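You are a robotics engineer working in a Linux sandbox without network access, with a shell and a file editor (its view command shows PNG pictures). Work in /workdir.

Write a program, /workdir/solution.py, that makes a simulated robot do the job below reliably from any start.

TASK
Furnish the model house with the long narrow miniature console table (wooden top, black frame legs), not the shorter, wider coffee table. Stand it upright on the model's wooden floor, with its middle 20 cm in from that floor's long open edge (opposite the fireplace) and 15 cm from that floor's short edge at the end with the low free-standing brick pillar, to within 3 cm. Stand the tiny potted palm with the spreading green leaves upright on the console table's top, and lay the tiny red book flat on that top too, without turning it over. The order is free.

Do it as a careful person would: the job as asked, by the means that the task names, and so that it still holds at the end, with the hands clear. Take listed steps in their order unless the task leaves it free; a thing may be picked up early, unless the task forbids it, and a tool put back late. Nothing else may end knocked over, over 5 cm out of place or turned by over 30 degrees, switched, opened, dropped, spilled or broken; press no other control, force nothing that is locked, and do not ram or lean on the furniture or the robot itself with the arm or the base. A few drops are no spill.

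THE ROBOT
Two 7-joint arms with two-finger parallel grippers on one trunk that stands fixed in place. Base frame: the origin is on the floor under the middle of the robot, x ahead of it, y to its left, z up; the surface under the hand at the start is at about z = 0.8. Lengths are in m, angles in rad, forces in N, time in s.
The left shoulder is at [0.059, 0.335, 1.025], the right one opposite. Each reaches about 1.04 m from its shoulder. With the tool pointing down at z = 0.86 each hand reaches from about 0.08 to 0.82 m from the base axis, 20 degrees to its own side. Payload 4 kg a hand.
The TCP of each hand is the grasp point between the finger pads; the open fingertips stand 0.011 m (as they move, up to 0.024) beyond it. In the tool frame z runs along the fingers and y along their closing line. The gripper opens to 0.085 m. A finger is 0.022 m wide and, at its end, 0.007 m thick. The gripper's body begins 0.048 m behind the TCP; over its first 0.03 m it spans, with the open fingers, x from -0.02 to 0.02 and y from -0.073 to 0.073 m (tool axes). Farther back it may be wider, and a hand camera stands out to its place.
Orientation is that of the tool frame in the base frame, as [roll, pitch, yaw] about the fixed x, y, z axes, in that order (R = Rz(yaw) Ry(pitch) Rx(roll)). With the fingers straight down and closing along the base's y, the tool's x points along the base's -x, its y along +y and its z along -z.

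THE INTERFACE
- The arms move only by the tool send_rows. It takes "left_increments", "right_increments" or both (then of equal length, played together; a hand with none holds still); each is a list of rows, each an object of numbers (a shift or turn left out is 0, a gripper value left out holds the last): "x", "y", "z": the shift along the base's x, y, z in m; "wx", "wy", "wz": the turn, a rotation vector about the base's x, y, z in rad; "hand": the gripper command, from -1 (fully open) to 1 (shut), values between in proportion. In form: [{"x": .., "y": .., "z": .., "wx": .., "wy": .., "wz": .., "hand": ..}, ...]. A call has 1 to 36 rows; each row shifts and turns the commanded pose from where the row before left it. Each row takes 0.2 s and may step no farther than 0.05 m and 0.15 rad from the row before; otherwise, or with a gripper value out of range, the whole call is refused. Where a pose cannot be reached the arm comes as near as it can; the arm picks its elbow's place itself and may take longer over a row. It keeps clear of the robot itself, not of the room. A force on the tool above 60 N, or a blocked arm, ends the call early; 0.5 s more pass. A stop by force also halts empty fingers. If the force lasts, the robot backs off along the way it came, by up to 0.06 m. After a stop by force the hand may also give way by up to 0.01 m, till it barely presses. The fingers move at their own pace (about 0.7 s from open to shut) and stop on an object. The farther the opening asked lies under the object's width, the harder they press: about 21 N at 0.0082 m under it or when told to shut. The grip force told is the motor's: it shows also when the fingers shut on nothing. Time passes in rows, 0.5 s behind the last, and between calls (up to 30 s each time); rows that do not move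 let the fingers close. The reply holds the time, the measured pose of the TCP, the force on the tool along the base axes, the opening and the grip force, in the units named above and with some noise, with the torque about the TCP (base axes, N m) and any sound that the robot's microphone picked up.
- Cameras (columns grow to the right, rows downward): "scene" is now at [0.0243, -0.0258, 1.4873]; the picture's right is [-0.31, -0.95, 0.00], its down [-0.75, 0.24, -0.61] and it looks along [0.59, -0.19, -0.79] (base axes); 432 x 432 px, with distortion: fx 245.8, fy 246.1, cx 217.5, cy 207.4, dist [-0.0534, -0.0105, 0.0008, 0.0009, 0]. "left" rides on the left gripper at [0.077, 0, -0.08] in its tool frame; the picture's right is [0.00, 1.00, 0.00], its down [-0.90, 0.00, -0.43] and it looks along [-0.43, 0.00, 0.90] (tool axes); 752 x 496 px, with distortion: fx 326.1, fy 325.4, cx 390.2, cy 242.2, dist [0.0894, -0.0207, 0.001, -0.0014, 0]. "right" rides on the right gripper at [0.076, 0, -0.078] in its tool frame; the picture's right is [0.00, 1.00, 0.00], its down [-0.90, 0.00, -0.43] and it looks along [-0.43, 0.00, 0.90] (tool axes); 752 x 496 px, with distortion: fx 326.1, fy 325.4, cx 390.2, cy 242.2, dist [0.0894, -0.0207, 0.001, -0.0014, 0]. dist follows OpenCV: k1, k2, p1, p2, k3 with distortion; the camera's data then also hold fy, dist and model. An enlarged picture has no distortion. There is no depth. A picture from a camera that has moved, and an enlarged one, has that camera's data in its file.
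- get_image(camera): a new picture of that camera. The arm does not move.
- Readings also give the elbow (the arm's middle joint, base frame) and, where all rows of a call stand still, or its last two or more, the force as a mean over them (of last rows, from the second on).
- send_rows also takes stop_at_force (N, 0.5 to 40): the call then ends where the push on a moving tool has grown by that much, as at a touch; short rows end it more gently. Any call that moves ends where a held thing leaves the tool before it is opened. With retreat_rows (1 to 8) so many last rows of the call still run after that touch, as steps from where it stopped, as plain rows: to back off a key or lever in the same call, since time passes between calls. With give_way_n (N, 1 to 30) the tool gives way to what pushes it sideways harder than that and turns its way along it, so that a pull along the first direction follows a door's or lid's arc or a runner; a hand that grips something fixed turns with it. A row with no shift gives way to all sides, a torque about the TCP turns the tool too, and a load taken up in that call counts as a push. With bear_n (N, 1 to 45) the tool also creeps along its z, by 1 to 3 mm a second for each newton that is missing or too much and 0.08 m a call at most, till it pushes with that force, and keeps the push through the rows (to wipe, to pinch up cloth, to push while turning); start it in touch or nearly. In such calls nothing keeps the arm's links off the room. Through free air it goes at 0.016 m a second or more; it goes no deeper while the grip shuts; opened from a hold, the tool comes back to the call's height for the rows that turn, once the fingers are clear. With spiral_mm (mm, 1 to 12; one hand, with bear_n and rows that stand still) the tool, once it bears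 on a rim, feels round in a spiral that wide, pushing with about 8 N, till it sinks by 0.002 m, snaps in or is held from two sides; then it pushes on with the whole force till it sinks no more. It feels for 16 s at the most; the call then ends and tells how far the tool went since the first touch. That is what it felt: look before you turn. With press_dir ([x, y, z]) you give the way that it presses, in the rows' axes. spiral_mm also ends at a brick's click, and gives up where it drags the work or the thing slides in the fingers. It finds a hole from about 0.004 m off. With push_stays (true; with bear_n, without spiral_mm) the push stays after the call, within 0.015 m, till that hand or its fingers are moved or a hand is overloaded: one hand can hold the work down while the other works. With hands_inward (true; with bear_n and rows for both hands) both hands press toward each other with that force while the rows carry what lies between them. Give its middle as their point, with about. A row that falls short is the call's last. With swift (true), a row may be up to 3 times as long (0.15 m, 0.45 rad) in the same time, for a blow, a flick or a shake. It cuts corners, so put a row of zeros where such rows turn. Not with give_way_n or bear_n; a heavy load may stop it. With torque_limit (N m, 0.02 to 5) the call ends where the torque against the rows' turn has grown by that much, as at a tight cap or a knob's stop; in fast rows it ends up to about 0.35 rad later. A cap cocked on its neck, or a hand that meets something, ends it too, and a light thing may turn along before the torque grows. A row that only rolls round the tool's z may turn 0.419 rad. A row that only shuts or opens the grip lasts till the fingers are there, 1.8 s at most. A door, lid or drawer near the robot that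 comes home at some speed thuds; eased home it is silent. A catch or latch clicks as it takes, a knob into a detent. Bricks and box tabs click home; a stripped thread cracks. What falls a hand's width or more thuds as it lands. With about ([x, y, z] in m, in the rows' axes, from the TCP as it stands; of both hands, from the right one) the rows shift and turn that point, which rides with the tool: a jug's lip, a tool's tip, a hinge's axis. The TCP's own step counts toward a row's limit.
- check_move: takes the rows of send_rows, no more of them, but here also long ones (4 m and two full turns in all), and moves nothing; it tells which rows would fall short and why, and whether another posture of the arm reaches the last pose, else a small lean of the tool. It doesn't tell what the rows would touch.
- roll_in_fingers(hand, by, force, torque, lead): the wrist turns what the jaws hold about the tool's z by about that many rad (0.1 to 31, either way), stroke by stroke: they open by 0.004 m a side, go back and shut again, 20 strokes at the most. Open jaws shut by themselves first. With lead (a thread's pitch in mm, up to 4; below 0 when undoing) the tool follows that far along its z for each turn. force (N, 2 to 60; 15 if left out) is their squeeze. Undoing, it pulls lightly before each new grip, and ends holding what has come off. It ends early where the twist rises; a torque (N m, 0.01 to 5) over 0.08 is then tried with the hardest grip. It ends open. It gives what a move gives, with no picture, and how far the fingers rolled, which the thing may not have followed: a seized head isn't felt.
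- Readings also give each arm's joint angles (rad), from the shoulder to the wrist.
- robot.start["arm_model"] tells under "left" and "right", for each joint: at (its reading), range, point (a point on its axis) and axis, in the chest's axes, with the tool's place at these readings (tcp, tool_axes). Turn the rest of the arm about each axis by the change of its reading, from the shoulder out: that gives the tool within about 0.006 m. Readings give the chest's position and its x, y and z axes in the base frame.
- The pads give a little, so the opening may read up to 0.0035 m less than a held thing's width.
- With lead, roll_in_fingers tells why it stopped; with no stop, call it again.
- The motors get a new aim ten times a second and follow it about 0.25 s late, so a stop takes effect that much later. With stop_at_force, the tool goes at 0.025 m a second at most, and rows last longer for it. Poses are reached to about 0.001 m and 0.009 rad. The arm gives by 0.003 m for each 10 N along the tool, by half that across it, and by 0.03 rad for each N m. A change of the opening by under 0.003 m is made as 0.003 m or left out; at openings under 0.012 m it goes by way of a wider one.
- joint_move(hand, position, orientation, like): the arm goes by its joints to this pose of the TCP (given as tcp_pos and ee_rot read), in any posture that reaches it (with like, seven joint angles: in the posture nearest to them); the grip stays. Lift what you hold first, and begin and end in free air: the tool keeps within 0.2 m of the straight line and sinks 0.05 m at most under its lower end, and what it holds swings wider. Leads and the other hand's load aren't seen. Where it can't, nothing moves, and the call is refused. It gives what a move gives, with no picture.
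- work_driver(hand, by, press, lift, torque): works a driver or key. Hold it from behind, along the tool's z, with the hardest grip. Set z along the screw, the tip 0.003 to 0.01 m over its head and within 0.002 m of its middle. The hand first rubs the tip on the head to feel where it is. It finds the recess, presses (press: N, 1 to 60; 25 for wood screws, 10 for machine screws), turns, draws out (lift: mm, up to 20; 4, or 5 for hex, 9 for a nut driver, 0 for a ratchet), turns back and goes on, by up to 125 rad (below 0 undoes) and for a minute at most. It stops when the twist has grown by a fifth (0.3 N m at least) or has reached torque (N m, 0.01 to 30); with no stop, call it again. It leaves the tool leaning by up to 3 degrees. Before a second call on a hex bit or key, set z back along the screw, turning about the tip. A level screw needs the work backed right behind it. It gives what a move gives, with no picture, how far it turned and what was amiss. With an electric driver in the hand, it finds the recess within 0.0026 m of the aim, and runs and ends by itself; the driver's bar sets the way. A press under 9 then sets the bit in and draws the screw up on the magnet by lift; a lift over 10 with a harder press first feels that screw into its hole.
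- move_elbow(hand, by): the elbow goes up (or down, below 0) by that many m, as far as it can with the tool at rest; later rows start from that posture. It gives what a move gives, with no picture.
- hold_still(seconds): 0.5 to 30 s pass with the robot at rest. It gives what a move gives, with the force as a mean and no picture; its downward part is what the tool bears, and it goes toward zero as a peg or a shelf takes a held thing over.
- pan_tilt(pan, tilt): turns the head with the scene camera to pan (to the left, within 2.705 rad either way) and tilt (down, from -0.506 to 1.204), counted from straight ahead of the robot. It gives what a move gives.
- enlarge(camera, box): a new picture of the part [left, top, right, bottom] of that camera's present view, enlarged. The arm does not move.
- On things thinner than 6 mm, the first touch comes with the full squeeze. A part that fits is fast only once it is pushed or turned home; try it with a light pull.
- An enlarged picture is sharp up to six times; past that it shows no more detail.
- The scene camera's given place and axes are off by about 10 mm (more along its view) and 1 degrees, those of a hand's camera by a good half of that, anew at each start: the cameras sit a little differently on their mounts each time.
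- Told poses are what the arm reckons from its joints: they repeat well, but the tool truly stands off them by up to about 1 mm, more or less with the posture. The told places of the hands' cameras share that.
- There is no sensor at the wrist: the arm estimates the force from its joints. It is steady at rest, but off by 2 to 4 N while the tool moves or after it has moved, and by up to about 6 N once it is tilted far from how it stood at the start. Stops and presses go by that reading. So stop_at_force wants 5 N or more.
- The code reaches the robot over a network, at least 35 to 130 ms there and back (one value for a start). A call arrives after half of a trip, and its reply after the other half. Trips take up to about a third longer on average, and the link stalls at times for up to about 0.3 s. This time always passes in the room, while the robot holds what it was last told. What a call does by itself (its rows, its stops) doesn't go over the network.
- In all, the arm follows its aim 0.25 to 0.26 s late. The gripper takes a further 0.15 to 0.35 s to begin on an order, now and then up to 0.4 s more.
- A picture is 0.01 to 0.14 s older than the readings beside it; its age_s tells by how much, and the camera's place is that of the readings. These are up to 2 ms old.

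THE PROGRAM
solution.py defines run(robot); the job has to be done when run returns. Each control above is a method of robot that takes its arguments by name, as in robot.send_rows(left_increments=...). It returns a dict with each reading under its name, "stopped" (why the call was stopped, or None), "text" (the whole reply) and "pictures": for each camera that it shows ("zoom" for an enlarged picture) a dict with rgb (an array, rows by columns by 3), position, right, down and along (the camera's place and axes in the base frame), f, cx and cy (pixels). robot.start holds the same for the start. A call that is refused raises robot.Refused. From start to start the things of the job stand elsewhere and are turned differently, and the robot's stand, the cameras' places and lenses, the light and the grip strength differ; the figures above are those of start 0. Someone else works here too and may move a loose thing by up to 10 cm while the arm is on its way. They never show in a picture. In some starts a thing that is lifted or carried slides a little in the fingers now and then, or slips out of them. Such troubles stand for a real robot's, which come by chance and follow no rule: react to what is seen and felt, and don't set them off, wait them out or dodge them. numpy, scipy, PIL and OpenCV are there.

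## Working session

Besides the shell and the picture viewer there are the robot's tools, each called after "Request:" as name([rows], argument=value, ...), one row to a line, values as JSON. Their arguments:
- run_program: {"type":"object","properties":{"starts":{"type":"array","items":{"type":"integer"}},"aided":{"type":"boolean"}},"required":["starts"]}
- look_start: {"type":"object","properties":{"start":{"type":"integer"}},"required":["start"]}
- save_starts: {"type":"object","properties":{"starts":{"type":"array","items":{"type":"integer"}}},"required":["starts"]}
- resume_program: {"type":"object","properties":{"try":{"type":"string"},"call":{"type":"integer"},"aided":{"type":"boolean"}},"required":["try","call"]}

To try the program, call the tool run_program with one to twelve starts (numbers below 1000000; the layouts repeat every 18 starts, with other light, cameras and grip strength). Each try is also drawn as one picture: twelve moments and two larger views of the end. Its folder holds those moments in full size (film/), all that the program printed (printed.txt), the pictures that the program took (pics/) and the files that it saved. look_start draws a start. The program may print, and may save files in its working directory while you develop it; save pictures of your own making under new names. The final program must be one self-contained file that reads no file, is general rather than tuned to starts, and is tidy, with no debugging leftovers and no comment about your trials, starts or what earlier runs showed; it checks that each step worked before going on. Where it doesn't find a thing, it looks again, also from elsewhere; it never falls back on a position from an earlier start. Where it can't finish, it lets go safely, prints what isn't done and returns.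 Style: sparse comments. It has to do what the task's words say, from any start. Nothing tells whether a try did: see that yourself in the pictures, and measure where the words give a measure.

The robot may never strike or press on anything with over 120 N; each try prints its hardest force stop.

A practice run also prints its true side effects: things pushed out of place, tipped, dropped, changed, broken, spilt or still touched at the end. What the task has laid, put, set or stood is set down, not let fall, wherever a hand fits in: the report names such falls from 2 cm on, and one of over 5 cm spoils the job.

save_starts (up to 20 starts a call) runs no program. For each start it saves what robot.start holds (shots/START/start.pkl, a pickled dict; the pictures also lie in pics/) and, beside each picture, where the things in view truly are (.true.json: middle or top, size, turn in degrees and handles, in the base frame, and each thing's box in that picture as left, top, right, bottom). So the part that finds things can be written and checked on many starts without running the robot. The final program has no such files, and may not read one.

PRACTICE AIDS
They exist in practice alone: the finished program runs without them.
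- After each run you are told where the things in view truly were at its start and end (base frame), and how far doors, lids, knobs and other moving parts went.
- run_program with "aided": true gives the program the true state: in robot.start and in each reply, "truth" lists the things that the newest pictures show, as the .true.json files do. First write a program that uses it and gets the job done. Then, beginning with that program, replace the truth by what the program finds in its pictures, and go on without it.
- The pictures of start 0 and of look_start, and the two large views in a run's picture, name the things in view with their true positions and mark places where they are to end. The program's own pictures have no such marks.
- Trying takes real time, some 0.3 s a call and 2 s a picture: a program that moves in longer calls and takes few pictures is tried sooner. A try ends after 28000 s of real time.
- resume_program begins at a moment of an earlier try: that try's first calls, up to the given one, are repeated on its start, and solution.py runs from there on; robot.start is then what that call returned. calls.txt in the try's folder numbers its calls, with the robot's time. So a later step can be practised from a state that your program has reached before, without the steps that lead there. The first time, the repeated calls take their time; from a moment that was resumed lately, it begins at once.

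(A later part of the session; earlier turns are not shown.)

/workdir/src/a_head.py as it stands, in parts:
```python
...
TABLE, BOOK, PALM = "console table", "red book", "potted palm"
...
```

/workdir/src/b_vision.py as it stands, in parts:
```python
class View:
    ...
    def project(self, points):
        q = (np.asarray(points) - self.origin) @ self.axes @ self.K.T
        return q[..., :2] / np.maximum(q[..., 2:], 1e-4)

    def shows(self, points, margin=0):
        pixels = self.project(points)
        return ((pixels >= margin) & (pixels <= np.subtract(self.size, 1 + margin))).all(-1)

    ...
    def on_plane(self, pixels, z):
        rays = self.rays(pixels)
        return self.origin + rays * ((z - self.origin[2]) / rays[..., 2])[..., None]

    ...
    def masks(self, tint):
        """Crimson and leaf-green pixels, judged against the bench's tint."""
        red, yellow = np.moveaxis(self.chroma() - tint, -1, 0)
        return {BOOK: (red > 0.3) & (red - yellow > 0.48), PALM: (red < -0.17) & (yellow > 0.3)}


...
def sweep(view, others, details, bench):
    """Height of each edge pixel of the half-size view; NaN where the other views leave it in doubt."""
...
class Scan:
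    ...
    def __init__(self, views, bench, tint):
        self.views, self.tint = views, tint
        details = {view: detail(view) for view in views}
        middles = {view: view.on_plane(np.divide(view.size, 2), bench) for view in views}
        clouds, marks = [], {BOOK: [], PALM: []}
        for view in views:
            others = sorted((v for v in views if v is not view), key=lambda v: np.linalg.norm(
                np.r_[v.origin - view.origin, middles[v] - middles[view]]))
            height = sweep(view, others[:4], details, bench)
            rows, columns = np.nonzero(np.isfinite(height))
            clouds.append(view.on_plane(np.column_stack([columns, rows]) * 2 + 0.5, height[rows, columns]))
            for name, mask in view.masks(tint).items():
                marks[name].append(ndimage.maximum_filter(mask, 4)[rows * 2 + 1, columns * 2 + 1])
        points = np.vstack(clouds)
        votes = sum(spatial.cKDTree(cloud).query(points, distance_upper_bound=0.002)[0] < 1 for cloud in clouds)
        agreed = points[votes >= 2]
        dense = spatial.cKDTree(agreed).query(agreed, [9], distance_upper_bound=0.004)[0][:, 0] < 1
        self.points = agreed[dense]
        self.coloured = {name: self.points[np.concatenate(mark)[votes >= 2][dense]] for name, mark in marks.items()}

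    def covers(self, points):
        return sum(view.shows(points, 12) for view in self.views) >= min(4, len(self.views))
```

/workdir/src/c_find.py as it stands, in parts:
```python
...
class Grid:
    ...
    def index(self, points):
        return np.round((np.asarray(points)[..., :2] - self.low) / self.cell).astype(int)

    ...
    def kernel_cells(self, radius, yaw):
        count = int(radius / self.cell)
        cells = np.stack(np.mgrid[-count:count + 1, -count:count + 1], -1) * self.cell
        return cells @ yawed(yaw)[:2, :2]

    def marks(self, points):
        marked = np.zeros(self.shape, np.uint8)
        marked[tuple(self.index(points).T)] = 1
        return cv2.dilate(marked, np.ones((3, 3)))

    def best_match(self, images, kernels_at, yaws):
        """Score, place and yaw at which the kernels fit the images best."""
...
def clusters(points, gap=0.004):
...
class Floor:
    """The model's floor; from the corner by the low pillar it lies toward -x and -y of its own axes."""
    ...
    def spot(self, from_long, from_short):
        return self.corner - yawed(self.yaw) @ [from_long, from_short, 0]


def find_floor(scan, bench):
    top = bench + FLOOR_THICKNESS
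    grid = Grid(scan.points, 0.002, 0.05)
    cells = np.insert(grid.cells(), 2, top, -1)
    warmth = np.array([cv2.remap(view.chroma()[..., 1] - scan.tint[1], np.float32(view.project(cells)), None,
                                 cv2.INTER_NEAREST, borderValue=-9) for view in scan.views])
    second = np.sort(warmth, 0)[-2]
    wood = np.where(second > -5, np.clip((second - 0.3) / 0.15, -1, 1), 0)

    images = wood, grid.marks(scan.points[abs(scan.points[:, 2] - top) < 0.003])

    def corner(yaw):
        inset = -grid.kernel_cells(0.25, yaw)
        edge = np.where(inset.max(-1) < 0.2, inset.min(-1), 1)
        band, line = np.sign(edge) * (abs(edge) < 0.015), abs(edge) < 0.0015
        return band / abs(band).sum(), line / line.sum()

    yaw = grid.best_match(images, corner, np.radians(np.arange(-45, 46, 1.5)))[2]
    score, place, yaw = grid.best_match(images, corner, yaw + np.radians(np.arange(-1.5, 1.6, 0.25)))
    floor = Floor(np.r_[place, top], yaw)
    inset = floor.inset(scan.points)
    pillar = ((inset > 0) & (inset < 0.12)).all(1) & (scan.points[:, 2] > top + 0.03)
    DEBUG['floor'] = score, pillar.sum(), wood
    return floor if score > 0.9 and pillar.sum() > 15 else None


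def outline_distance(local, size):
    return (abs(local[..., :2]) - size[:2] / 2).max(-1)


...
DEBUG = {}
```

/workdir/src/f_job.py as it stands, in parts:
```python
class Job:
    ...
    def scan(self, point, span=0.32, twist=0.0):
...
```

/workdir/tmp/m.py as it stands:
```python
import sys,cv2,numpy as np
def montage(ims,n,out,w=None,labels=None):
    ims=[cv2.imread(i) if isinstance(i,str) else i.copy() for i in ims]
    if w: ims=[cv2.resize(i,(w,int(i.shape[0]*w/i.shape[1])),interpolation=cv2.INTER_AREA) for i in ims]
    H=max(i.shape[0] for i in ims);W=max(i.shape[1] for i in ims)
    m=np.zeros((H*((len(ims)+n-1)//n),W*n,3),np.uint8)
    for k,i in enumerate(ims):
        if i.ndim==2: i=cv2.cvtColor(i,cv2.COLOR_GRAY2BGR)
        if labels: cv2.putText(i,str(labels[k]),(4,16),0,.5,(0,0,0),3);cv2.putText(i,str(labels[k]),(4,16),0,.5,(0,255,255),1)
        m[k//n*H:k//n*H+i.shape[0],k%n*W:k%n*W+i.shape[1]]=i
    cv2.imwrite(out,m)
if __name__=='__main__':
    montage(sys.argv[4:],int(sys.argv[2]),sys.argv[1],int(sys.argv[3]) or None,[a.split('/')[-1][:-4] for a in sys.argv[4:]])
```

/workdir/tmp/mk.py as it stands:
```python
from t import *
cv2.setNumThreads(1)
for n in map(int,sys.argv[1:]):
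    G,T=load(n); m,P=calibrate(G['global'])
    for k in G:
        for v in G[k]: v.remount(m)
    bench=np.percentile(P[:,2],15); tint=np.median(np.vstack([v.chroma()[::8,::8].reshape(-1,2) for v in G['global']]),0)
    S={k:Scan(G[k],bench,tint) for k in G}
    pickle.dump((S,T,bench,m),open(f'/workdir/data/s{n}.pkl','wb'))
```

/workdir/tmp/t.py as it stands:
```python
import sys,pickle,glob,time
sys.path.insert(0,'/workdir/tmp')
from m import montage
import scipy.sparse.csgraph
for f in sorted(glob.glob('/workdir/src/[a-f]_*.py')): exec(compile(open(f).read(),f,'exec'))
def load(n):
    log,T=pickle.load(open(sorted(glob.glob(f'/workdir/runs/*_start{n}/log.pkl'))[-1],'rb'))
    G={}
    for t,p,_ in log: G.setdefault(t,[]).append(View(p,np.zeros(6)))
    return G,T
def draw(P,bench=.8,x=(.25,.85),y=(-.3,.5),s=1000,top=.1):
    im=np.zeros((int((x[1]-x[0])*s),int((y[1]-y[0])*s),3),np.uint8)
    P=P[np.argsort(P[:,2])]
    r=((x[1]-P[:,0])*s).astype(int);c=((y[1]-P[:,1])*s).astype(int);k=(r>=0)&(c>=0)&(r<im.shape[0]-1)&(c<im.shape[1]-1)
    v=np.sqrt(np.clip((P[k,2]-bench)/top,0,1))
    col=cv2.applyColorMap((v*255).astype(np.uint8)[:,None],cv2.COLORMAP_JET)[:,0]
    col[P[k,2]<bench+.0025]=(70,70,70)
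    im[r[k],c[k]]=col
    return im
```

View /workdir/tmp/v.png

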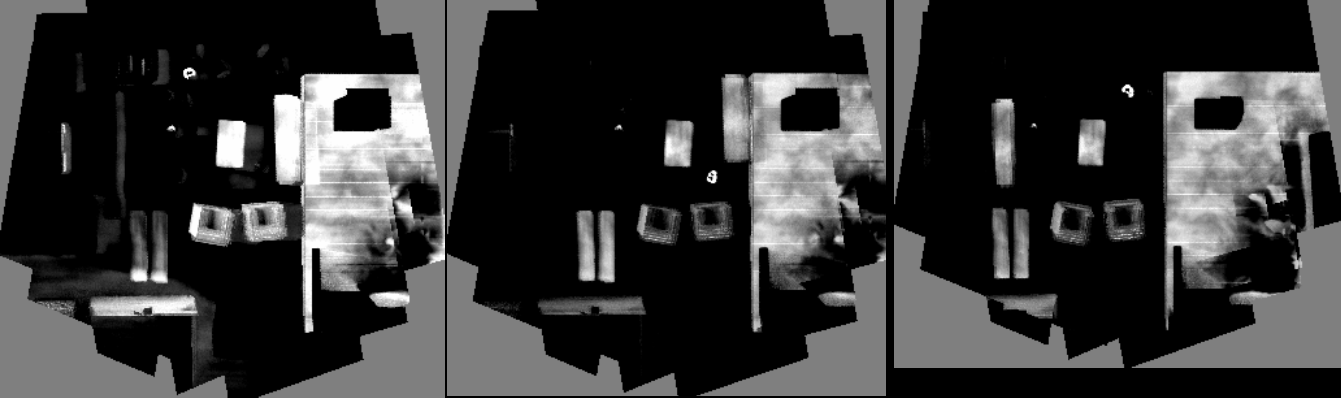

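```bash
cd /workdir; python3 - <<'E'
s=open('src/c_find.py').read()
a=s.index('    wood = np.where('); b=s.index('def outline_distance(')
s=s[:a]+'''    wood = np.where(second > -5, np.clip((second - 0.22) / 0.1, -1, 1), 0)
    rise = scan.points[:, 2] - top
    images = wood, grid.marks(scan.points[abs(rise) < 0.003]), grid.marks(scan.points[abs(rise - 0.09) < 0.03])

    def corner(yaw):
        inset = -grid.kernel_cells(0.2, yaw)
        edge = np.where((inset < [0.19, 0.15]).all(-1), inset.min(-1), 1)
        band, line = np.sign(edge) * (abs(edge) < 0.015), abs(edge) < 0.0015
        pillar = (abs(inset - [0.065, 0.075]) < [0.04, 0.045]).all(-1)
        return band / abs(band).sum(), line / line.sum(), 2 * pillar / pillar.sum()

    yaw = grid.best_match(images, corner, np.radians(np.arange(-45, 46, 1.5)))[2]
    score, place, yaw = grid.best_match(images, corner, yaw + np.radians(np.arange(-1.5, 1.6, 0.25)))
    DEBUG['floor'] = round(float(score), 2), 0
    return Floor(np.r_[place, top], yaw) if score > 1.7 else None


'''+s[b:]
open('src/c_find.py','w').write(s)
s=open('src/b_vision.py').read()
a=s.index('        clouds, marks = []'); b=s.index('    def covers(')
s=s[:a]+'''        heights, clouds, marks = {}, [], {BOOK: [], PALM: []}
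        for view in views:
            others = sorted((v for v in views if v is not view), key=lambda v: np.linalg.norm(
                np.r_[v.origin - view.origin, middles[v] - middles[view]]))
            heights[view] = height = sweep(view, others[:4], details, bench)
            rows, columns = np.nonzero(np.isfinite(height))
            clouds.append(view.on_plane(np.column_stack([columns, rows]) * 2 + 0.5, height[rows, columns]))
            for name, mask in view.masks(tint).items():
                marks[name].append(ndimage.maximum_filter(mask, 4)[rows * 2 + 1, columns * 2 + 1])
        points = np.vstack(clouds)
        confirmed, seen_through = np.zeros((2, len(points)), int)
        for view, height in heights.items():
            shown = view.shows(points, 5)
            u, v = (view.project(points[shown]) / 2 - 0.25).round().astype(int).T
            below = points[shown, 2] - [height[v + dv, u + du] for dv in (-1, 0, 1) for du in (-1, 0, 1)]
            agrees = (abs(below) < 0.002).any(0)
            confirmed[shown] += agrees
            seen_through[shown] += ~agrees & (below > 0.008).any(0)
        keep = (confirmed >= 2) & (confirmed > 2 * seen_through)
        keep[keep] = spatial.cKDTree(points[keep]).query(points[keep], [9], distance_upper_bound=0.004)[0][:, 0] < 1
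        self.points = points[keep]
        self.coloured = {name: points[keep & np.concatenate(mark)] for name, mark in marks.items()}

'''+s[b:]
open('src/b_vision.py','w').write(s)
E
cd tmp; sed -i "s/bench=np.percentile(P\[:,2\],15); tint=.*/bench=np.percentile(P[:,2],15)+.0007; tint=np.median([v.chroma()[::8,::8] for v in G['global'][:6]],(0,1,2))/" mk.py
(python3 mk.py 46 48 50 36 37 39 40 & python3 mk.py 52 53 54 41 42 43 44 45; wait)
cat > b.py <<'E'
from t import *
for n in [46,48,50,52,53,54,36,37,39,40,41,42,43,44,45]:
    S,T,bench,m=pickle.load(open(f'/workdir/data/s{n}.pkl','rb'))
    d=np.array(T['model right room floor']['top'])-[.485,-.15,.812]
    fl=find_floor(S['global'],bench); print(n,DEBUG['floor'][0],fl and ((fl.spot(.2,.15)-d-[.5,-.2,.812])*1e3).round(1),end=' ')
    for k,s in S.items():
        P=s.points[s.points[:,2]>bench+.044]-d
        for c in clusters(P,.008):
            mid=c.mean(0)
            if np.hypot(mid[0]-.545,mid[1]-.15)<.015: print('L',len(c),(np.ptp(c[:,:2],axis=0)*1e3).round().astype(int),end=' ');continue
            if mid[0]<.44 or mid[1]<-.27 or (abs(mid[0]-.635)<.03 and abs(mid[1]+.125)<.04): continue
            print('GHOST',k[-4:],len(c),mid.round(3).tolist(),end=' ')
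    print()
E
python3 b.py
```

```text
46 2.85 [ 0.5  2.8 -0.6] L 80 [13 18] L 40 [ 3 15] 
48 2.95 [-1.4  0.9 -1. ] L 53 [ 9 20] L 41 [13  5] L 22 [4 3] 
50 2.18 [-0.2 -1.9  0.5] L 135 [21 11] L 32 [7 7] 
52 2.97 [-1.1  2.5  2.2] L 68 [10 17] L 53 [18  6] L 22 [11  3] 
53 2.13 [-2.1  0.4  0.5] L 279 [22 21] 
54 2.68 [3.1 3.5 0.4] L 118 [17 13] L 114 [22 13] 
36 0.67 None L 47 [16  8] L 20 [4 5] L 166 [16 17] L 48 [9 8] 
37 1.02 None L 50 [17  7] L 46 [16  5] L 175 [15 18] L 119 [12 12] 
39 0.86 None L 58 [16  4] L 29 [8 3] 
40 0.85 None L 117 [24 15] L 40 [16 10] GHOST obal 33 [0.549, 0.333, 0.891] L 38 [5 2] 
41 1.71 [0.3 1.1 0.1] L 53 [17 10] L 203 [14 18] L 54 [14  7] 
42 1.41 None L 42 [15  7] L 33 [13  7] L 28 [12  7] L 158 [16 18] L 37 [11 11] L 27 [2 5] L 22 [5 1] 
43 1.3 None L 26 [11 12] L 151 [15 19] L 95 [12 12] 
44 1.21 None L 124 [18 17] L 70 [18  7] L 20 [3 3] L 397 [20 20] 
45 1.26 None L 119 [17 17] L 52 [18  5] L 308 [16 17] L 54 [13  4] 
```

```bash
cd /workdir && ls && cat build.sh && wc -l src/* && cat src/a_head.py src/b_vision.py
```

```text
build.sh
data
pics
runs
shots
solution.py
src
start0
tmp
cd /workdir; cat src/[a-f]_*.py > solution.py; [ "$1" = final ] || cat src/z_dev.py >> solution.py; python3 -c "import ast;ast.parse(open('solution.py').read())"
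   59 src/a_head.py
  165 src/b_vision.py
  207 src/c_find.py
  185 src/d_plan.py
  107 src/e_arm.py
  224 src/f_job.py
   58 src/z_dev.py
 1005 total
"""Furnish the model house: console table on its floor, red book and potted palm on the table's top."""
import itertools
from dataclasses import dataclass

import cv2
import numpy as np
from scipy import ndimage, optimize, sparse, spatial
from scipy.sparse import csgraph
from scipy.spatial.transform import Rotation

TABLE, BOOK, PALM = "console table", "red book", "potted palm"
SIZE = {TABLE: np.array([0.122, 0.023, 0.037]),
        BOOK: np.array([0.016, 0.012, 0.0035]),
        PALM: np.array([0.021, 0.017, 0.021])}
FROM_LONG_EDGE, FROM_SHORT_EDGE = 0.20, 0.15
FLOOR_THICKNESS, LEAF_HEIGHT = 0.012, 0.0172
BENCH_GUESS = 0.8

SHOULDER = np.array([0.059, 0.335, 1.025])
WRIST_TO_TCP, TCP_TO_TIPS, WRIST_REACH = 0.3095, 0.024, 0.727
FULL_OPENING = 0.085
CAMERA = np.array([0.077, 0, -0.08])
CAMERA_HEIGHT, TRAVEL_HEIGHT = 0.35, 0.25
UP = np.array([0, 0, 1.0])

# Camera x, y and the tool's heading and tilt.
SURVEY = [(0.53, 0.16, 1.4, 0.1), (0.60, 0.205, 1.4, 0.1), (0.53, 0.25, 1.4, 0.1), (0.60, 0.295, 1.4, 0.1),
          (0.53, 0.34, 1.4, 0.1), (0.62, 0.15, 0.0, 0.3), (0.60, 0.13, -1.4, 0.3), (0.53, 0.095, -1.4, 0.3),
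          (0.60, 0.05, -1.4, 0.3), (0.64, -0.01, -1.4, 0.3), (0.60, -0.07, -1.4, 0.3), (0.53, 0.0, -1.4, 0.3),
          (0.52, -0.08, -1.4, 0.3), (0.45, -0.04, -1.4, 0.2), (0.38, -0.02, -1.4, 0.1), (0.44, 0.04, -1.4, 0.2),
          (0.37, 0.07, -1.4, 0.1), (0.45, 0.12, -1.4, 0.1), (0.40, 0.17, -1.4, 0.1)]


class Setback(Exception):
    """A step did not work out; the job goes on from a fresh look."""


def yawed(angle):
    return Rotation.from_euler("z", angle).as_matrix()


def tool_axes(angles):
    """Fingers down, camera toward the heading; a positive tilt leans the wrist away from the camera."""
    heading, tilt, roll = angles
    return Rotation.from_euler("ZYX", [heading, -tilt, roll]).as_matrix() * [1, -1, -1]


def wrap(angle, period=2 * np.pi):
    return (angle + period / 2) % period - period / 2


def azimuth(point):
    return np.arctan2(point[1] - SHOULDER[1], point[0] - SHOULDER[0])


def tool_angles(axes, point):
    """Inverse of tool_axes, with the heading inside the last joint's range at that point."""
    heading, pitch, roll = Rotation.from_matrix(axes * [1, -1, -1]).as_euler("ZYX")
    return np.array([azimuth(point) + wrap(heading - azimuth(point)), -pitch, roll])


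class View:
    """An enlarged hand-camera picture with its pinhole camera."""

    def __init__(self, picture, mount):
        self.rgb = np.ascontiguousarray(picture["rgb"])
        self.size = self.rgb.shape[1::-1]
        self.K = np.array([[picture["f"], 0, picture["cx"]], [0, picture["f"], picture["cy"]], [0, 0, 1.0]])
        axes = np.column_stack([picture[k] for k in ("right", "down", "along")])
        self.told = np.array(picture["position"], float), Rotation.from_matrix(axes).as_matrix()
        self.remount(mount)

    def remount(self, mount):
        origin, axes = self.told
        self.origin = origin + axes @ mount[:3]
        self.axes = axes @ Rotation.from_rotvec(mount[3:]).as_matrix()

    def project(self, points):
        q = (np.asarray(points) - self.origin) @ self.axes @ self.K.T
        return q[..., :2] / np.maximum(q[..., 2:], 1e-4)

    def shows(self, points, margin=0):
        pixels = self.project(points)
        return ((pixels >= margin) & (pixels <= np.subtract(self.size, 1 + margin))).all(-1)

    def local_rays(self, pixels):
        rays = np.insert(np.asarray(pixels, float), 2, 1, axis=-1) @ np.linalg.inv(self.K).T
        return rays / np.linalg.norm(rays, axis=-1, keepdims=True)

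    def rays(self, pixels):
        return self.local_rays(pixels) @ self.axes.T

    def on_plane(self, pixels, z):
        rays = self.rays(pixels)
        return self.origin + rays * ((z - self.origin[2]) / rays[..., 2])[..., None]

    def homography(self, z):
        """Maps (x, y) on the level plane at z to pixels."""
        return self.K @ self.axes.T @ np.column_stack([[1, 0, 0], [0, 1, 0], [0, 0, z] - self.origin])

    def chroma(self):
        """Log ratios of red to green and of green to blue."""
        logs = np.log(cv2.GaussianBlur(self.rgb, (0, 0), 0.8).astype(np.float32) + 12)
        return logs[..., :2] - logs[..., 1:]

    def masks(self, tint):
        """Crimson and leaf-green pixels, judged against the bench's tint."""
        red, yellow = np.moveaxis(self.chroma() - tint, -1, 0)
        return {BOOK: (red > 0.3) & (red - yellow > 0.48), PALM: (red < -0.17) & (yellow > 0.3)}


def meet(o1, d1, o2, d2):
    """Where pairs of rays come closest, and the signed gap between them."""
    normal = np.cross(d1, d2)
    squared = np.maximum((normal * normal).sum(-1), 1e-9)
    along = (np.cross(o2 - o1, d2) * normal).sum(-1) / squared
    return o1 + d1 * along[..., None], ((o2 - o1) * normal).sum(-1) / np.sqrt(squared)


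def calibrate(views):
    """Finds how the camera really sits on the hand, from features seen in several views."""
    sift = cv2.SIFT_create(1200, contrastThreshold=0.015)
    features = []
    for view in views:
        keys, descriptors = sift.detectAndCompute(cv2.cvtColor(view.rgb, cv2.COLOR_RGB2GRAY), None)
        features.append((view.local_rays(np.array([k.pt for k in keys]) - 0.25), descriptors))
    pairs = np.array([(i, j, *features[i][0][a.queryIdx], *features[j][0][a.trainIdx])
                      for i, j in itertools.combinations(range(len(views)), 2)
                      for a, b in cv2.BFMatcher().knnMatch(features[i][1], features[j][1], k=2)
                      if a.distance < 0.8 * b.distance])

    def triangulate(mount):
        for view in views:
            view.remount(mount)
        origins, axes = np.array([v.origin for v in views]), np.array([v.axes for v in views])
        i, j = pairs[:, :2].T.astype(int)
        return meet(origins[i], np.einsum("nab,nb->na", axes[i], pairs[:, 2:5]),
                    origins[j], np.einsum("nab,nb->na", axes[j], pairs[:, 5:]))

    mount, spread = np.zeros(6), np.repeat([0.005, 0.01], 3)
    points, gap = triangulate(mount)
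    pairs = pairs[(abs(gap) < 0.025) & (abs(points[:, 2] - BENCH_GUESS - 0.07) < 0.13)]
    for scale in (0.003, 0.001, 0.0004):
        mount = optimize.least_squares(lambda m: np.r_[triangulate(m)[1] / scale, m / spread],
                                       mount, loss="cauchy", x_scale=spread).x
    points, gap = triangulate(mount)
    return mount, points[abs(gap) < 0.0006]


HALF = np.array([[0.5, 0, -0.25], [0, 0.5, -0.25], [0, 0, 1]])
SUM = np.ones((1, 3), np.float32)


def detail(view):
    """Local contrast in brightness and colour at half size, and the pixels that lie on edges."""
    small = cv2.resize(view.rgb[:view.size[1] // 2 * 2], None, fx=0.5, fy=0.5, interpolation=cv2.INTER_AREA)
    logs = np.log(small.astype(np.float32) + 25)
    grey = logs.mean(-1, keepdims=True)
    logs = cv2.GaussianBlur(grey + 2.5 * (logs - grey), (0, 0), 0.6)
    dx, dy = (np.int16(cv2.Sobel(logs, -1, *order) * 125) for order in ((1, 0), (0, 1)))
    return logs - cv2.GaussianBlur(logs, (0, 0), 1.5), cv2.Canny(dx, dy, 20, 40, L2gradient=True) > 0


def sweep(view, others, details, bench):
    """Height of each edge pixel of the half-size view; NaN where the other views leave it in doubt."""
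    far = view.origin[2] - bench + 0.008
    levels = view.origin[2] - 1 / np.linspace(1 / far, 1 / (far - 0.19), 130)
    own, edges = details[view]
    index = np.flatnonzero(edges)

    def window(image):
        return cv2.GaussianBlur(cv2.transform(image, SUM), (5, 5), 1.2).ravel()[index]

    energy = window(own * own) + 1e-4
    matches = np.empty((len(others), len(levels), len(index)), np.float32)
    for k, z in enumerate(levels):
        to_plane = np.linalg.inv(HALF @ view.homography(z))
        for j, other in enumerate(others):
            warped = cv2.warpPerspective(details[other][0], HALF @ other.homography(z) @ to_plane, edges.shape[::-1],
                                         flags=cv2.INTER_LINEAR | cv2.WARP_INVERSE_MAP)
            matches[j, k] = 2 * window(own * warped) / (energy + window(warped * warped))
    scores = (matches.clip(0) ** 2).sum(0)
    best = scores.argmax(0).clip(1, len(levels) - 2)
    below, peak, above = (scores[best + d, np.arange(len(index))] for d in (-1, 0, 1))
    rival = np.where(abs(np.arange(len(levels))[:, None] - best) > 4, scores, 0).max(0)
    sure = (peak > 1.0) & (peak > rival + 0.2) & (peak >= np.maximum(below, above))
    shift = (above - below) / np.maximum(2 * (2 * peak - above - below), 1e-6)
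    height = np.full(edges.shape, np.nan, np.float32)
    height.flat[index[sure]] = np.interp(best + shift, np.arange(len(levels)), levels)[sure]
    return height


class Scan:
    """Points on the edges that at least two views agree on, and those among them that are red or green."""

    def __init__(self, views, bench, tint):
        self.views, self.tint = views, tint
        details = {view: detail(view) for view in views}
        middles = {view: view.on_plane(np.divide(view.size, 2), bench) for view in views}
        heights, clouds, marks = {}, [], {BOOK: [], PALM: []}
        for view in views:
            others = sorted((v for v in views if v is not view), key=lambda v: np.linalg.norm(
                np.r_[v.origin - view.origin, middles[v] - middles[view]]))
            heights[view] = height = sweep(view, others[:4], details, bench)
            rows, columns = np.nonzero(np.isfinite(height))
            clouds.append(view.on_plane(np.column_stack([columns, rows]) * 2 + 0.5, height[rows, columns]))
            for name, mask in view.masks(tint).items():
                marks[name].append(ndimage.maximum_filter(mask, 4)[rows * 2 + 1, columns * 2 + 1])
        points = np.vstack(clouds)
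        confirmed, seen_through = np.zeros((2, len(points)), int)
        for view, height in heights.items():
            shown = view.shows(points, 5)
            u, v = (view.project(points[shown]) / 2 - 0.25).round().astype(int).T
            below = points[shown, 2] - [height[v + dv, u + du] for dv in (-1, 0, 1) for du in (-1, 0, 1)]
            agrees = (abs(below) < 0.002).any(0)
            confirmed[shown] += agrees
            seen_through[shown] += ~agrees & (below > 0.008).any(0)
        keep = (confirmed >= 2) & (confirmed > 2 * seen_through)
        keep[keep] = spatial.cKDTree(points[keep]).query(points[keep], [9], distance_upper_bound=0.004)[0][:, 0] < 1
        self.points = points[keep]
        self.coloured = {name: points[keep & np.concatenate(mark)] for name, mark in marks.items()}

    def covers(self, points):
        return sum(view.shows(points, 12) for view in self.views) >= min(4, len(self.views))
```

```bash
cd /workdir && cat src/c_find.py src/d_plan.py
```

```text
@dataclass
class Thing:
    name: str
    foot: np.ndarray
    yaw: float
    points: np.ndarray = None

    def local(self, points):
        return (points - self.foot) @ yawed(self.yaw)

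    def contains(self, points, margin):
        local, size = self.local(points), SIZE[self.name]
        return (abs(local[..., :2]) < size[:2] / 2 + margin).all(-1) & (local[..., 2] < size[2] + margin)


class Grid:
    """Square cells over a patch of the bench; rows run along x and columns along y."""

    def __init__(self, points, cell, border=0.0):
        self.cell, self.low = cell, np.min(points, 0)[:2] - border
        self.shape = tuple(self.index(np.max(points, 0)[:2] + border) + 1)

    def index(self, points):
        return np.round((np.asarray(points)[..., :2] - self.low) / self.cell).astype(int)

    def place(self, index):
        return self.low + np.asarray(index) * self.cell

    def cells(self):
        return self.place(np.stack(np.indices(self.shape), -1))

    def kernel_cells(self, radius, yaw):
        count = int(radius / self.cell)
        cells = np.stack(np.mgrid[-count:count + 1, -count:count + 1], -1) * self.cell
        return cells @ yawed(yaw)[:2, :2]

    def marks(self, points):
        marked = np.zeros(self.shape, np.uint8)
        marked[tuple(self.index(points).T)] = 1
        return cv2.dilate(marked, np.ones((3, 3)))

    def best_match(self, images, kernels_at, yaws):
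        """Score, place and yaw at which the kernels fit the images best."""
        best = (-np.inf,)
        for yaw in yaws:
            scores = sum(cv2.filter2D(np.float32(image), -1, np.float32(kernel), borderType=cv2.BORDER_CONSTANT)
                         for image, kernel in zip(images, kernels_at(yaw)))
            if scores.max() > best[0]:
                best = scores.max(), self.place(np.unravel_index(scores.argmax(), scores.shape)), yaw
        return best


def clusters(points, gap=0.004):
    if len(points) < 20:
        return []
    pairs = spatial.cKDTree(points).query_pairs(gap, output_type="ndarray")
    links = sparse.coo_matrix((np.ones(len(pairs)), pairs.T), shape=(len(points),) * 2)
    labels = csgraph.connected_components(links, directed=False)[1]
    counts = np.bincount(labels)
    return [points[labels == k] for k in np.argsort(-counts) if counts[k] >= 20]


def extent(values, trim=1):
    """Middle and size of the values' range, without the outermost few."""
    low, high = np.percentile(values, [trim, 100 - trim], axis=0)
    return (low + high) / 2, high - low


@dataclass
class Floor:
    """The model's floor; from the corner by the low pillar it lies toward -x and -y of its own axes."""
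    corner: np.ndarray
    yaw: float

    def inset(self, points):
        return (self.corner - points) @ yawed(self.yaw)[:, :2]

    def spot(self, from_long, from_short):
        return self.corner - yawed(self.yaw) @ [from_long, from_short, 0]


def find_floor(scan, bench):
    top = bench + FLOOR_THICKNESS
    grid = Grid(scan.points, 0.002, 0.05)
    cells = np.insert(grid.cells(), 2, top, -1)
    warmth = np.array([cv2.remap(view.chroma()[..., 1] - scan.tint[1], np.float32(view.project(cells)), None,
                                 cv2.INTER_NEAREST, borderValue=-9) for view in scan.views])
    second = np.sort(warmth, 0)[-2]
    wood = np.where(second > -5, np.clip((second - 0.22) / 0.1, -1, 1), 0)
    rise = scan.points[:, 2] - top
    images = wood, grid.marks(scan.points[abs(rise) < 0.003]), grid.marks(scan.points[abs(rise - 0.09) < 0.03])

    def corner(yaw):
        inset = -grid.kernel_cells(0.2, yaw)
        edge = np.where((inset < [0.19, 0.15]).all(-1), inset.min(-1), 1)
        band, line = np.sign(edge) * (abs(edge) < 0.015), abs(edge) < 0.0015
        pillar = (abs(inset - [0.065, 0.075]) < [0.04, 0.045]).all(-1)
        return band / abs(band).sum(), line / line.sum(), 2 * pillar / pillar.sum()

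    yaw = grid.best_match(images, corner, np.radians(np.arange(-45, 46, 1.5)))[2]
    score, place, yaw = grid.best_match(images, corner, yaw + np.radians(np.arange(-1.5, 1.6, 0.25)))
    DEBUG['floor'] = round(float(score), 2), 0
    return Floor(np.r_[place, top], yaw) if score > 1.7 else None


def outline_distance(local, size):
    return (abs(local[..., :2]) - size[:2] / 2).max(-1)


def find_table(scan, grounds):
    """The long narrow outline of the top, at its height over the bench or over the floor."""
    size, found = SIZE[TABLE], []
    for ground in grounds:
        level = scan.points[abs(scan.points[:, 2] - ground - size[2]) < 0.003]
        if len(level) < 100:
            continue
        grid = Grid(level, 0.002, 0.03)

        def outline(yaw):
            local = grid.kernel_cells(0.075, yaw)
            distance = outline_distance(local, size)
            rim, around = abs(distance + 0.0005) < 0.001, abs(distance - 0.007) < 0.002
            ends = rim & (abs(local[..., 0]) > size[0] / 2 - 0.002)
            return [0.8 * rim / rim.sum() + 0.2 * ends / ends.sum() - 0.7 * around / around.sum()]

        score, place, yaw = grid.best_match([grid.marks(level)], outline, np.radians(np.arange(0, 180, 2)))
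        table = Thing(TABLE, np.r_[place, ground], yaw)
        own = level[table.contains(level, 0.004)]
        DEBUG.setdefault('table', []).append(round(float(score), 2))
        if score > 0.62:
            yaw = min(yaw + np.arange(-0.05, 0.05, 0.003), key=lambda a: extent(own @ yawed(a)[:, 1], 2)[1])
            middle = yawed(yaw) @ extent(own @ yawed(yaw))[0]
            found.append((score, Thing(TABLE, np.r_[middle[:2], np.median(own[:, 2]) - size[2]], yaw, own)))
    return max(found, key=lambda f: f[0])[1] if found else None


def book_in(view, tint, top):
    """Middle and yaw of a red cover of the book's size close to the given point."""
    contours = cv2.findContours(np.uint8(view.masks(tint)[BOOK]), cv2.RETR_EXTERNAL, cv2.CHAIN_APPROX_NONE)[0]
    for contour in contours:
        middle, sides, angle = cv2.minAreaRect(np.float32(view.on_plane(contour[:, 0], top[2])[:, :2] * 1000))
        middle, misfit = np.divide(middle, 1000), np.sort(sides)[::-1] / 1000 - SIZE[BOOK][:2]
        if np.linalg.norm(middle - top[:2]) < 0.006 and (abs(misfit - 0.0005) < 0.0025).all():
            return np.r_[middle, np.radians(angle + 90 * (sides[1] > sides[0]))]
    return None


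def find_book(scan):
    for points in clusters(scan.coloured[BOOK]):
        middle, size = extent(points)
        if not 0.009 < size[:2].min() <= size[:2].max() < 0.024:
            continue
        top = np.r_[middle[:2], np.percentile(points[:, 2], 70)]
        fits = [book_in(view, scan.tint, top) for view in scan.views if view.shows(top, 15)]
        fits = np.array([fit for fit in fits if fit is not None])
        if len(fits) >= 2:
            yaw = fits[0, 2] + np.median(wrap(fits[:, 2] - fits[0, 2], np.pi))
            return Thing(BOOK, np.r_[np.median(fits[:, :2], 0), top[2] - SIZE[BOOK][2]], yaw, points)
    return None


def find_palm(scan, bench):
    for leaves in clusters(scan.coloured[PALM], 0.005):
        middle, size = extent(leaves)
        if 0.013 < size[:2].max() < 0.027 and middle[2] < bench + 0.085:
            yaw = max(np.arange(0, np.pi, 0.05), key=lambda a: extent(leaves @ yawed(a)[:, 0])[1])
            middle = yawed(yaw) @ extent(leaves @ yawed(yaw))[0]
            return Thing(PALM, np.r_[middle[:2], np.percentile(leaves[:, 2], 95) - LEAF_HEIGHT], yaw, leaves)
    return None


def table_offset(view, table, toward):
    """How far the top lies to the side of where it was seen, judged by the half toward the camera."""
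    length, width, height = SIZE[TABLE]
    along, across = np.mgrid[0.01:length / 2 + 0.015:0.0005, -0.03:0.0301:0.0005]
    points = table.foot + np.stack([along, across, np.full_like(along, height)], -1) @ yawed(toward).T
    top = cv2.remap(np.log(cv2.GaussianBlur(view.rgb, (0, 0), 1).astype(np.float32) + 25),
                    np.float32(view.project(points)), None, cv2.INTER_LINEAR, borderMode=cv2.BORDER_REPLICATE)
    sides = np.linalg.norm(np.gradient(top[along[:, 0] < length / 2 - 0.005].mean(0), axis=0), axis=1)
    ends = np.linalg.norm(np.gradient(top[:, abs(across[0]) < 0.008].mean(1), axis=0), axis=1)
    sides, apart = ndimage.maximum_filter(sides, 3), round(width / 0.0005)
    pairs = np.minimum(sides[:-apart], sides[apart:])
    offset = across[0, pairs.argmax()] + width / 2
    end = ends[abs(along[:, 0] - length / 2) < 0.004].max()
    DEBUG['offset'] = offset, pairs.max(), end
    return offset if abs(offset) < 0.004 and min(pairs.max(), end) > 0.025 else None


def offset_in_close_up(view, tint, thing, heading):
    """How far the thing lies to the heading's left of where it was seen; None if it is not there any more."""
    left = yawed(heading)[:, 1]
    if thing.name == TABLE:
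        return table_offset(view, thing, heading)
    if thing.name == BOOK:
        fit = book_in(view, tint, thing.foot + SIZE[BOOK][2] * UP)
        if fit is None or abs(wrap(fit[2] - thing.yaw, np.pi)) > 0.2:
            return None
        return (fit[:2] - thing.foot[:2]) @ left[:2]
    middle = thing.points.mean(0)
    leaves = view.on_plane(np.argwhere(view.masks(tint)[PALM])[:, ::-1], middle[2])
    leaves = leaves[np.linalg.norm(leaves - middle, axis=1) < 0.018]
    if len(leaves) < 200 or np.linalg.norm(leaves.mean(0) - middle) > 0.006:
        return None
    return extent(leaves @ left, 0.3)[0] - extent(thing.points @ left)[0]
DEBUG = {}


def hand_boxes(opening):
    """Boxes round the gripper and its camera, as low and high corners in tool axes from the fingertips."""
    half = opening * 500
    # Millimetres: from and to above the tips, behind, ahead, to each side.
    parts = np.array([(0, 6, 11.5, 11.5, half + 7), (6, 37, 11.5, 11.5, half + 14), (37, 50, 14.5, 14.5, half + 34),
                      (50, 62, 14.5, 14.5, half + 41), (62, 78, 20, 20, half + 50), (78, 104, 20, 20, 69),
                      (104, 300, 52, 40, 69), (104, 150, 0, 104, 14), (150, 300, 0, 90, 46)]) / 1000
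    start, end, behind, ahead, side = parts.T
    return np.stack([np.column_stack([-behind, -side, -end]), np.column_stack([ahead, side, -start])], 1)


def corners(box):
    return np.array(list(itertools.product(*box.T)))


def obstacles_near(cloud, foot):
    """Columns of points for all that stands higher than the foot and could meet a hand there."""
    points = cloud[(cloud[:, 2] > foot[2] + 0.003) & (np.linalg.norm(cloud[:, :2] - foot[:2], axis=1) < 0.2)]
    points = points[np.argsort(-points[:, 2])]
    tops = points[np.unique(np.round(points[:, :2] / 0.0015), axis=0, return_index=True)[1]]
    columns = np.vstack([tops - drop * UP for drop in np.arange(0, 0.2, 0.01)]) - foot
    near = np.linalg.norm(columns[:, :2], axis=1) < 0.06 + 2 * columns[:, 2]
    return columns[near & (columns[:, 2] > 0.003)] + foot


def gaps(points, tcp, axes, opening):
    local = np.float32((points - tcp) @ axes - [0, 0, TCP_TO_TIPS]).T
    return np.min([np.maximum(low[:, None] - local, local - high[:, None]).max(0)
                   for low, high in np.float32(hand_boxes(opening))], 0)


def room(points, foot, tcp, axes, opening):
    """The hand's clearance in millimetres, and a rating that also minds flat things."""
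    distances = gaps(points, tcp, axes, opening) * 1000
    flat = points[:, 2] < foot[2] + 0.0055
    tall, low = (np.sort(np.r_[distances[part], 99, 99])[1] for part in (~flat, flat))
    return tall, min(tall, 4) * 2 + min(tall, 10) * 0.5 + np.clip(low, -3, 2) * 0.6


def spare_reach(tcp, axes):
    return WRIST_REACH - np.linalg.norm(tcp - WRIST_TO_TCP * axes[:, 2] - SHOULDER, axis=-1)


def comfortable(tcp, angles, lift=0.03):
    return spare_reach(tcp + lift * UP, tool_axes(angles)) > 0 and abs(angles[0] - azimuth(tcp)) < 2.5


@dataclass
class Grasp:
    tcp: np.ndarray
    angles: np.ndarray
    width: float
    opening: float


def grasp_options(thing):
    """Heading, tilt, shift along the heading, width between the pads, and the price of each choice."""
    if thing.name == TABLE:
        for turn, tilt, shift in itertools.product((0, np.pi), (0, 0.15, -0.15, 0.3, 0.45), np.arange(-2, 3) * 0.012):
            yield thing.yaw + turn, tilt, shift, SIZE[TABLE][1], 6 * abs(tilt) + 120 * abs(shift)
    elif thing.name == BOOK:
        for quarter, tilt, shift in itertools.product(range(4), (0, 0.1, 0.2), np.arange(-2, 3) * 0.003):
            price = quarter % 2 + 30 * tilt + 300 * abs(shift - 0.025 * tilt)
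            yield thing.yaw + quarter * np.pi / 2, tilt, shift, SIZE[BOOK][1 - quarter % 2], price
    else:
        for turn, tilt, shift in itertools.product(np.arange(24) * np.pi / 12, (0, 0.15, -0.15, 0.3), (0, 0.003, -0.003)):
            width = extent(thing.points @ yawed(thing.yaw + turn)[:, 1])[1]
            price = 1.5 * abs(np.sin(2 * turn)) + 0.7 * abs(np.cos(turn)) + 6 * abs(tilt) + 400 * abs(shift)
            yield thing.yaw + turn, tilt, shift, width, price


def plan_grasp(thing, cloud):
    points = obstacles_near(cloud, thing.foot)
    # Heights over the foot: of the fingers' lowest corner, and of where the pads meet the thing.
    lowest, contact = {TABLE: (0.021, 0.034), BOOK: (0, 0.002), PALM: (0.002, 0.014)}[thing.name]
    best = (-np.inf, None)
    for heading, tilt, shift, width, price in grasp_options(thing):
        axes = tool_axes([heading, tilt, 0])
        middle = thing.foot + contact * UP + shift * yawed(heading)[:, 0]
        if thing.name == PALM:
            middle += axes[:, 1] * extent((thing.points - middle) @ axes[:, 1])[0]
        depth = (contact - lowest - 0.011 * abs(np.sin(tilt))) / np.cos(tilt)
        tcp = middle + (depth - TCP_TO_TIPS) * axes[:, 2]
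        angles = tool_angles(axes, tcp)
        if not comfortable(tcp, angles):
            continue
        for slack, extra in ((0.011, 0), (0.007, 1.0)):
            clearance, rating = room(points, thing.foot, tcp, axes, width + slack)
            rating -= price + extra + 0.3 * abs(angles[0] - azimuth(tcp))
            if clearance > -1 and rating > best[0]:
                best = rating, Grasp(tcp, angles, width, width + slack)
                DEBUG['grasp'] = round(float(clearance), 1), round(float(rating), 1), round(shift, 3)
    if best[1] is None:
        raise Setback(f"no room to take the {thing.name}")
    return best[1]


@dataclass
class Load:
    """A held thing: its foot and its own axes in the tool frame."""
    name: str
    foot: np.ndarray
    frame: np.ndarray
    opening: float

    def tool_pose(self, foot, yaw):
        """The tool's pose that has the thing upright there."""
        axes = yawed(yaw) @ self.frame.T
        tcp = foot - axes @ self.foot
        return tcp, tool_angles(axes, tcp)

    def bodies(self, axes):
        """Corners of the hand's and the thing's boxes, from the thing's foot in base axes."""
        own = corners(SIZE[self.name] * np.array([[-0.5, -0.5, 0], [0.5, 0.5, 1]])) @ self.frame.T
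        hand = [corners(box) + [0, 0, TCP_TO_TIPS] - self.foot for box in hand_boxes(self.opening - 0.007)]
        return [body @ axes.T for body in [own] + hand]


def plan_placing(load, options, cloud):
    """Picks among (foot, yaw, price) the one with the most room and reach."""
    points = obstacles_near(cloud, np.mean([foot for foot, _, _ in options], 0))
    best = (-np.inf, None)
    for foot, yaw, price in options:
        tcp, angles = load.tool_pose(foot, yaw)
        if comfortable(tcp, angles):
            clearance, rating = room(points, foot, tcp, tool_axes(angles), load.opening)
            rating -= price + 0.3 * abs(angles[0] - azimuth(tcp))
            if clearance > 0 and rating > best[0]:
                best = rating, (foot, yaw)
    if best[1] is None:
        raise Setback(f"no room to set the {load.name} down")
    return best[1]


def plan_carry(load, start, end, cloud, ground_at):
    """Waypoints that keep the load low: round things rather than over them, turning where there is room."""
    feet = [tcp + tool_axes(angles) @ load.foot for tcp, angles in (start, end)]
    grid = Grid(feet, 0.004, 0.2)
    cells = np.insert(grid.cells(), 2, 0, -1)
    ground = ground_at(cells)
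    heights = ground.astype(np.float32)
    index = grid.index(cloud)
    inside = ((index >= 0) & (index < grid.shape)).all(1)
    np.maximum.at(heights, tuple(index[inside].T), cloud[inside, 2])
    headroom = 0.014 if load.name == TABLE else 0.008
    between = (abs(cells - np.mean(feet, 0))[..., :2] < abs(feet[1] - feet[0])[:2] / 2 + 0.08).all(-1)

    def lowest(angles):
        """Least height of the foot over each cell, and the price of a step there."""
        axes, level = tool_axes(angles), np.full(grid.shape, -np.inf)
        for body in load.bodies(axes):
            outline = cv2.convexHull(np.int32(np.round(body[:, 1::-1] / grid.cell)))
            radius = int(abs(outline).max()) + 2
            kernel = cv2.fillConvexPoly(np.zeros((2 * radius + 1,) * 2, np.uint8), outline + radius, 1)
            kernel = cv2.dilate(kernel, np.ones((3, 3), np.uint8))
            level = np.maximum(level, cv2.dilate(heights, kernel) - body[:, 2].min() + headroom)
        tight = ndimage.maximum_filter(level, 5) - level > 0.01
        usable = between & (spare_reach(cells + level[..., None] * UP - axes @ load.foot, axes) > 0)
        return level, 1 + ((level - ground) / 0.02) ** 2 + 0.7 * tight + 1000 * ~usable

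    numbers = np.arange(heights.size).reshape(grid.shape)
    links = [(numbers[:, :-1], numbers[:, 1:], 1), (numbers[:-1], numbers[1:], 1),
             (numbers[:-1, :-1], numbers[1:, 1:], 1.41), (numbers[:-1, 1:], numbers[1:, :-1], 1.41)]
    a, b, length = np.hstack([(p.ravel(), q.ravel(), np.full(p.size, d)) for p, q, d in links])
    a, b = a.astype(int), b.astype(int)
    stages = [lowest(angles) for angles in np.linspace(start[1], end[1], 2 + int(abs(end[1] - start[1]).sum() / 0.3))]
    searches = [csgraph.dijkstra(sparse.coo_matrix((length * (price.flat[a] + price.flat[b]) / 2, (a, b)),
                                                   shape=(heights.size,) * 2),
                                 directed=False, indices=numbers[tuple(grid.index(foot))], return_predecessors=True)
                for foot, (_, price) in zip(feet, (stages[0], stages[-1]))]
    turning_level, turning_price = np.max(stages, 0).reshape(2, -1)
    turning = np.argmin(searches[0][0] + searches[1][0] + 10 * turning_price)
    legs = []
    for foot, (_, angles), (level, _), (_, before) in zip(feet, (start, end), (stages[0], stages[-1]), searches):
        path = [turning]
        while before[path[-1]] >= 0:
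            path.append(before[path[-1]])
        levels = level.flat[path]
        levels[0] = turning_level[turning]
        places = cells.reshape(-1, 3)[path] + ndimage.maximum_filter(levels, 9)[:, None] * UP
        places = np.vstack([places[::3], np.r_[foot[:2], places[-1, 2]]])
        legs.append([(place - tool_axes(angles) @ load.foot, angles) for place in places])
    return legs[0][::-1] + legs[1]
```

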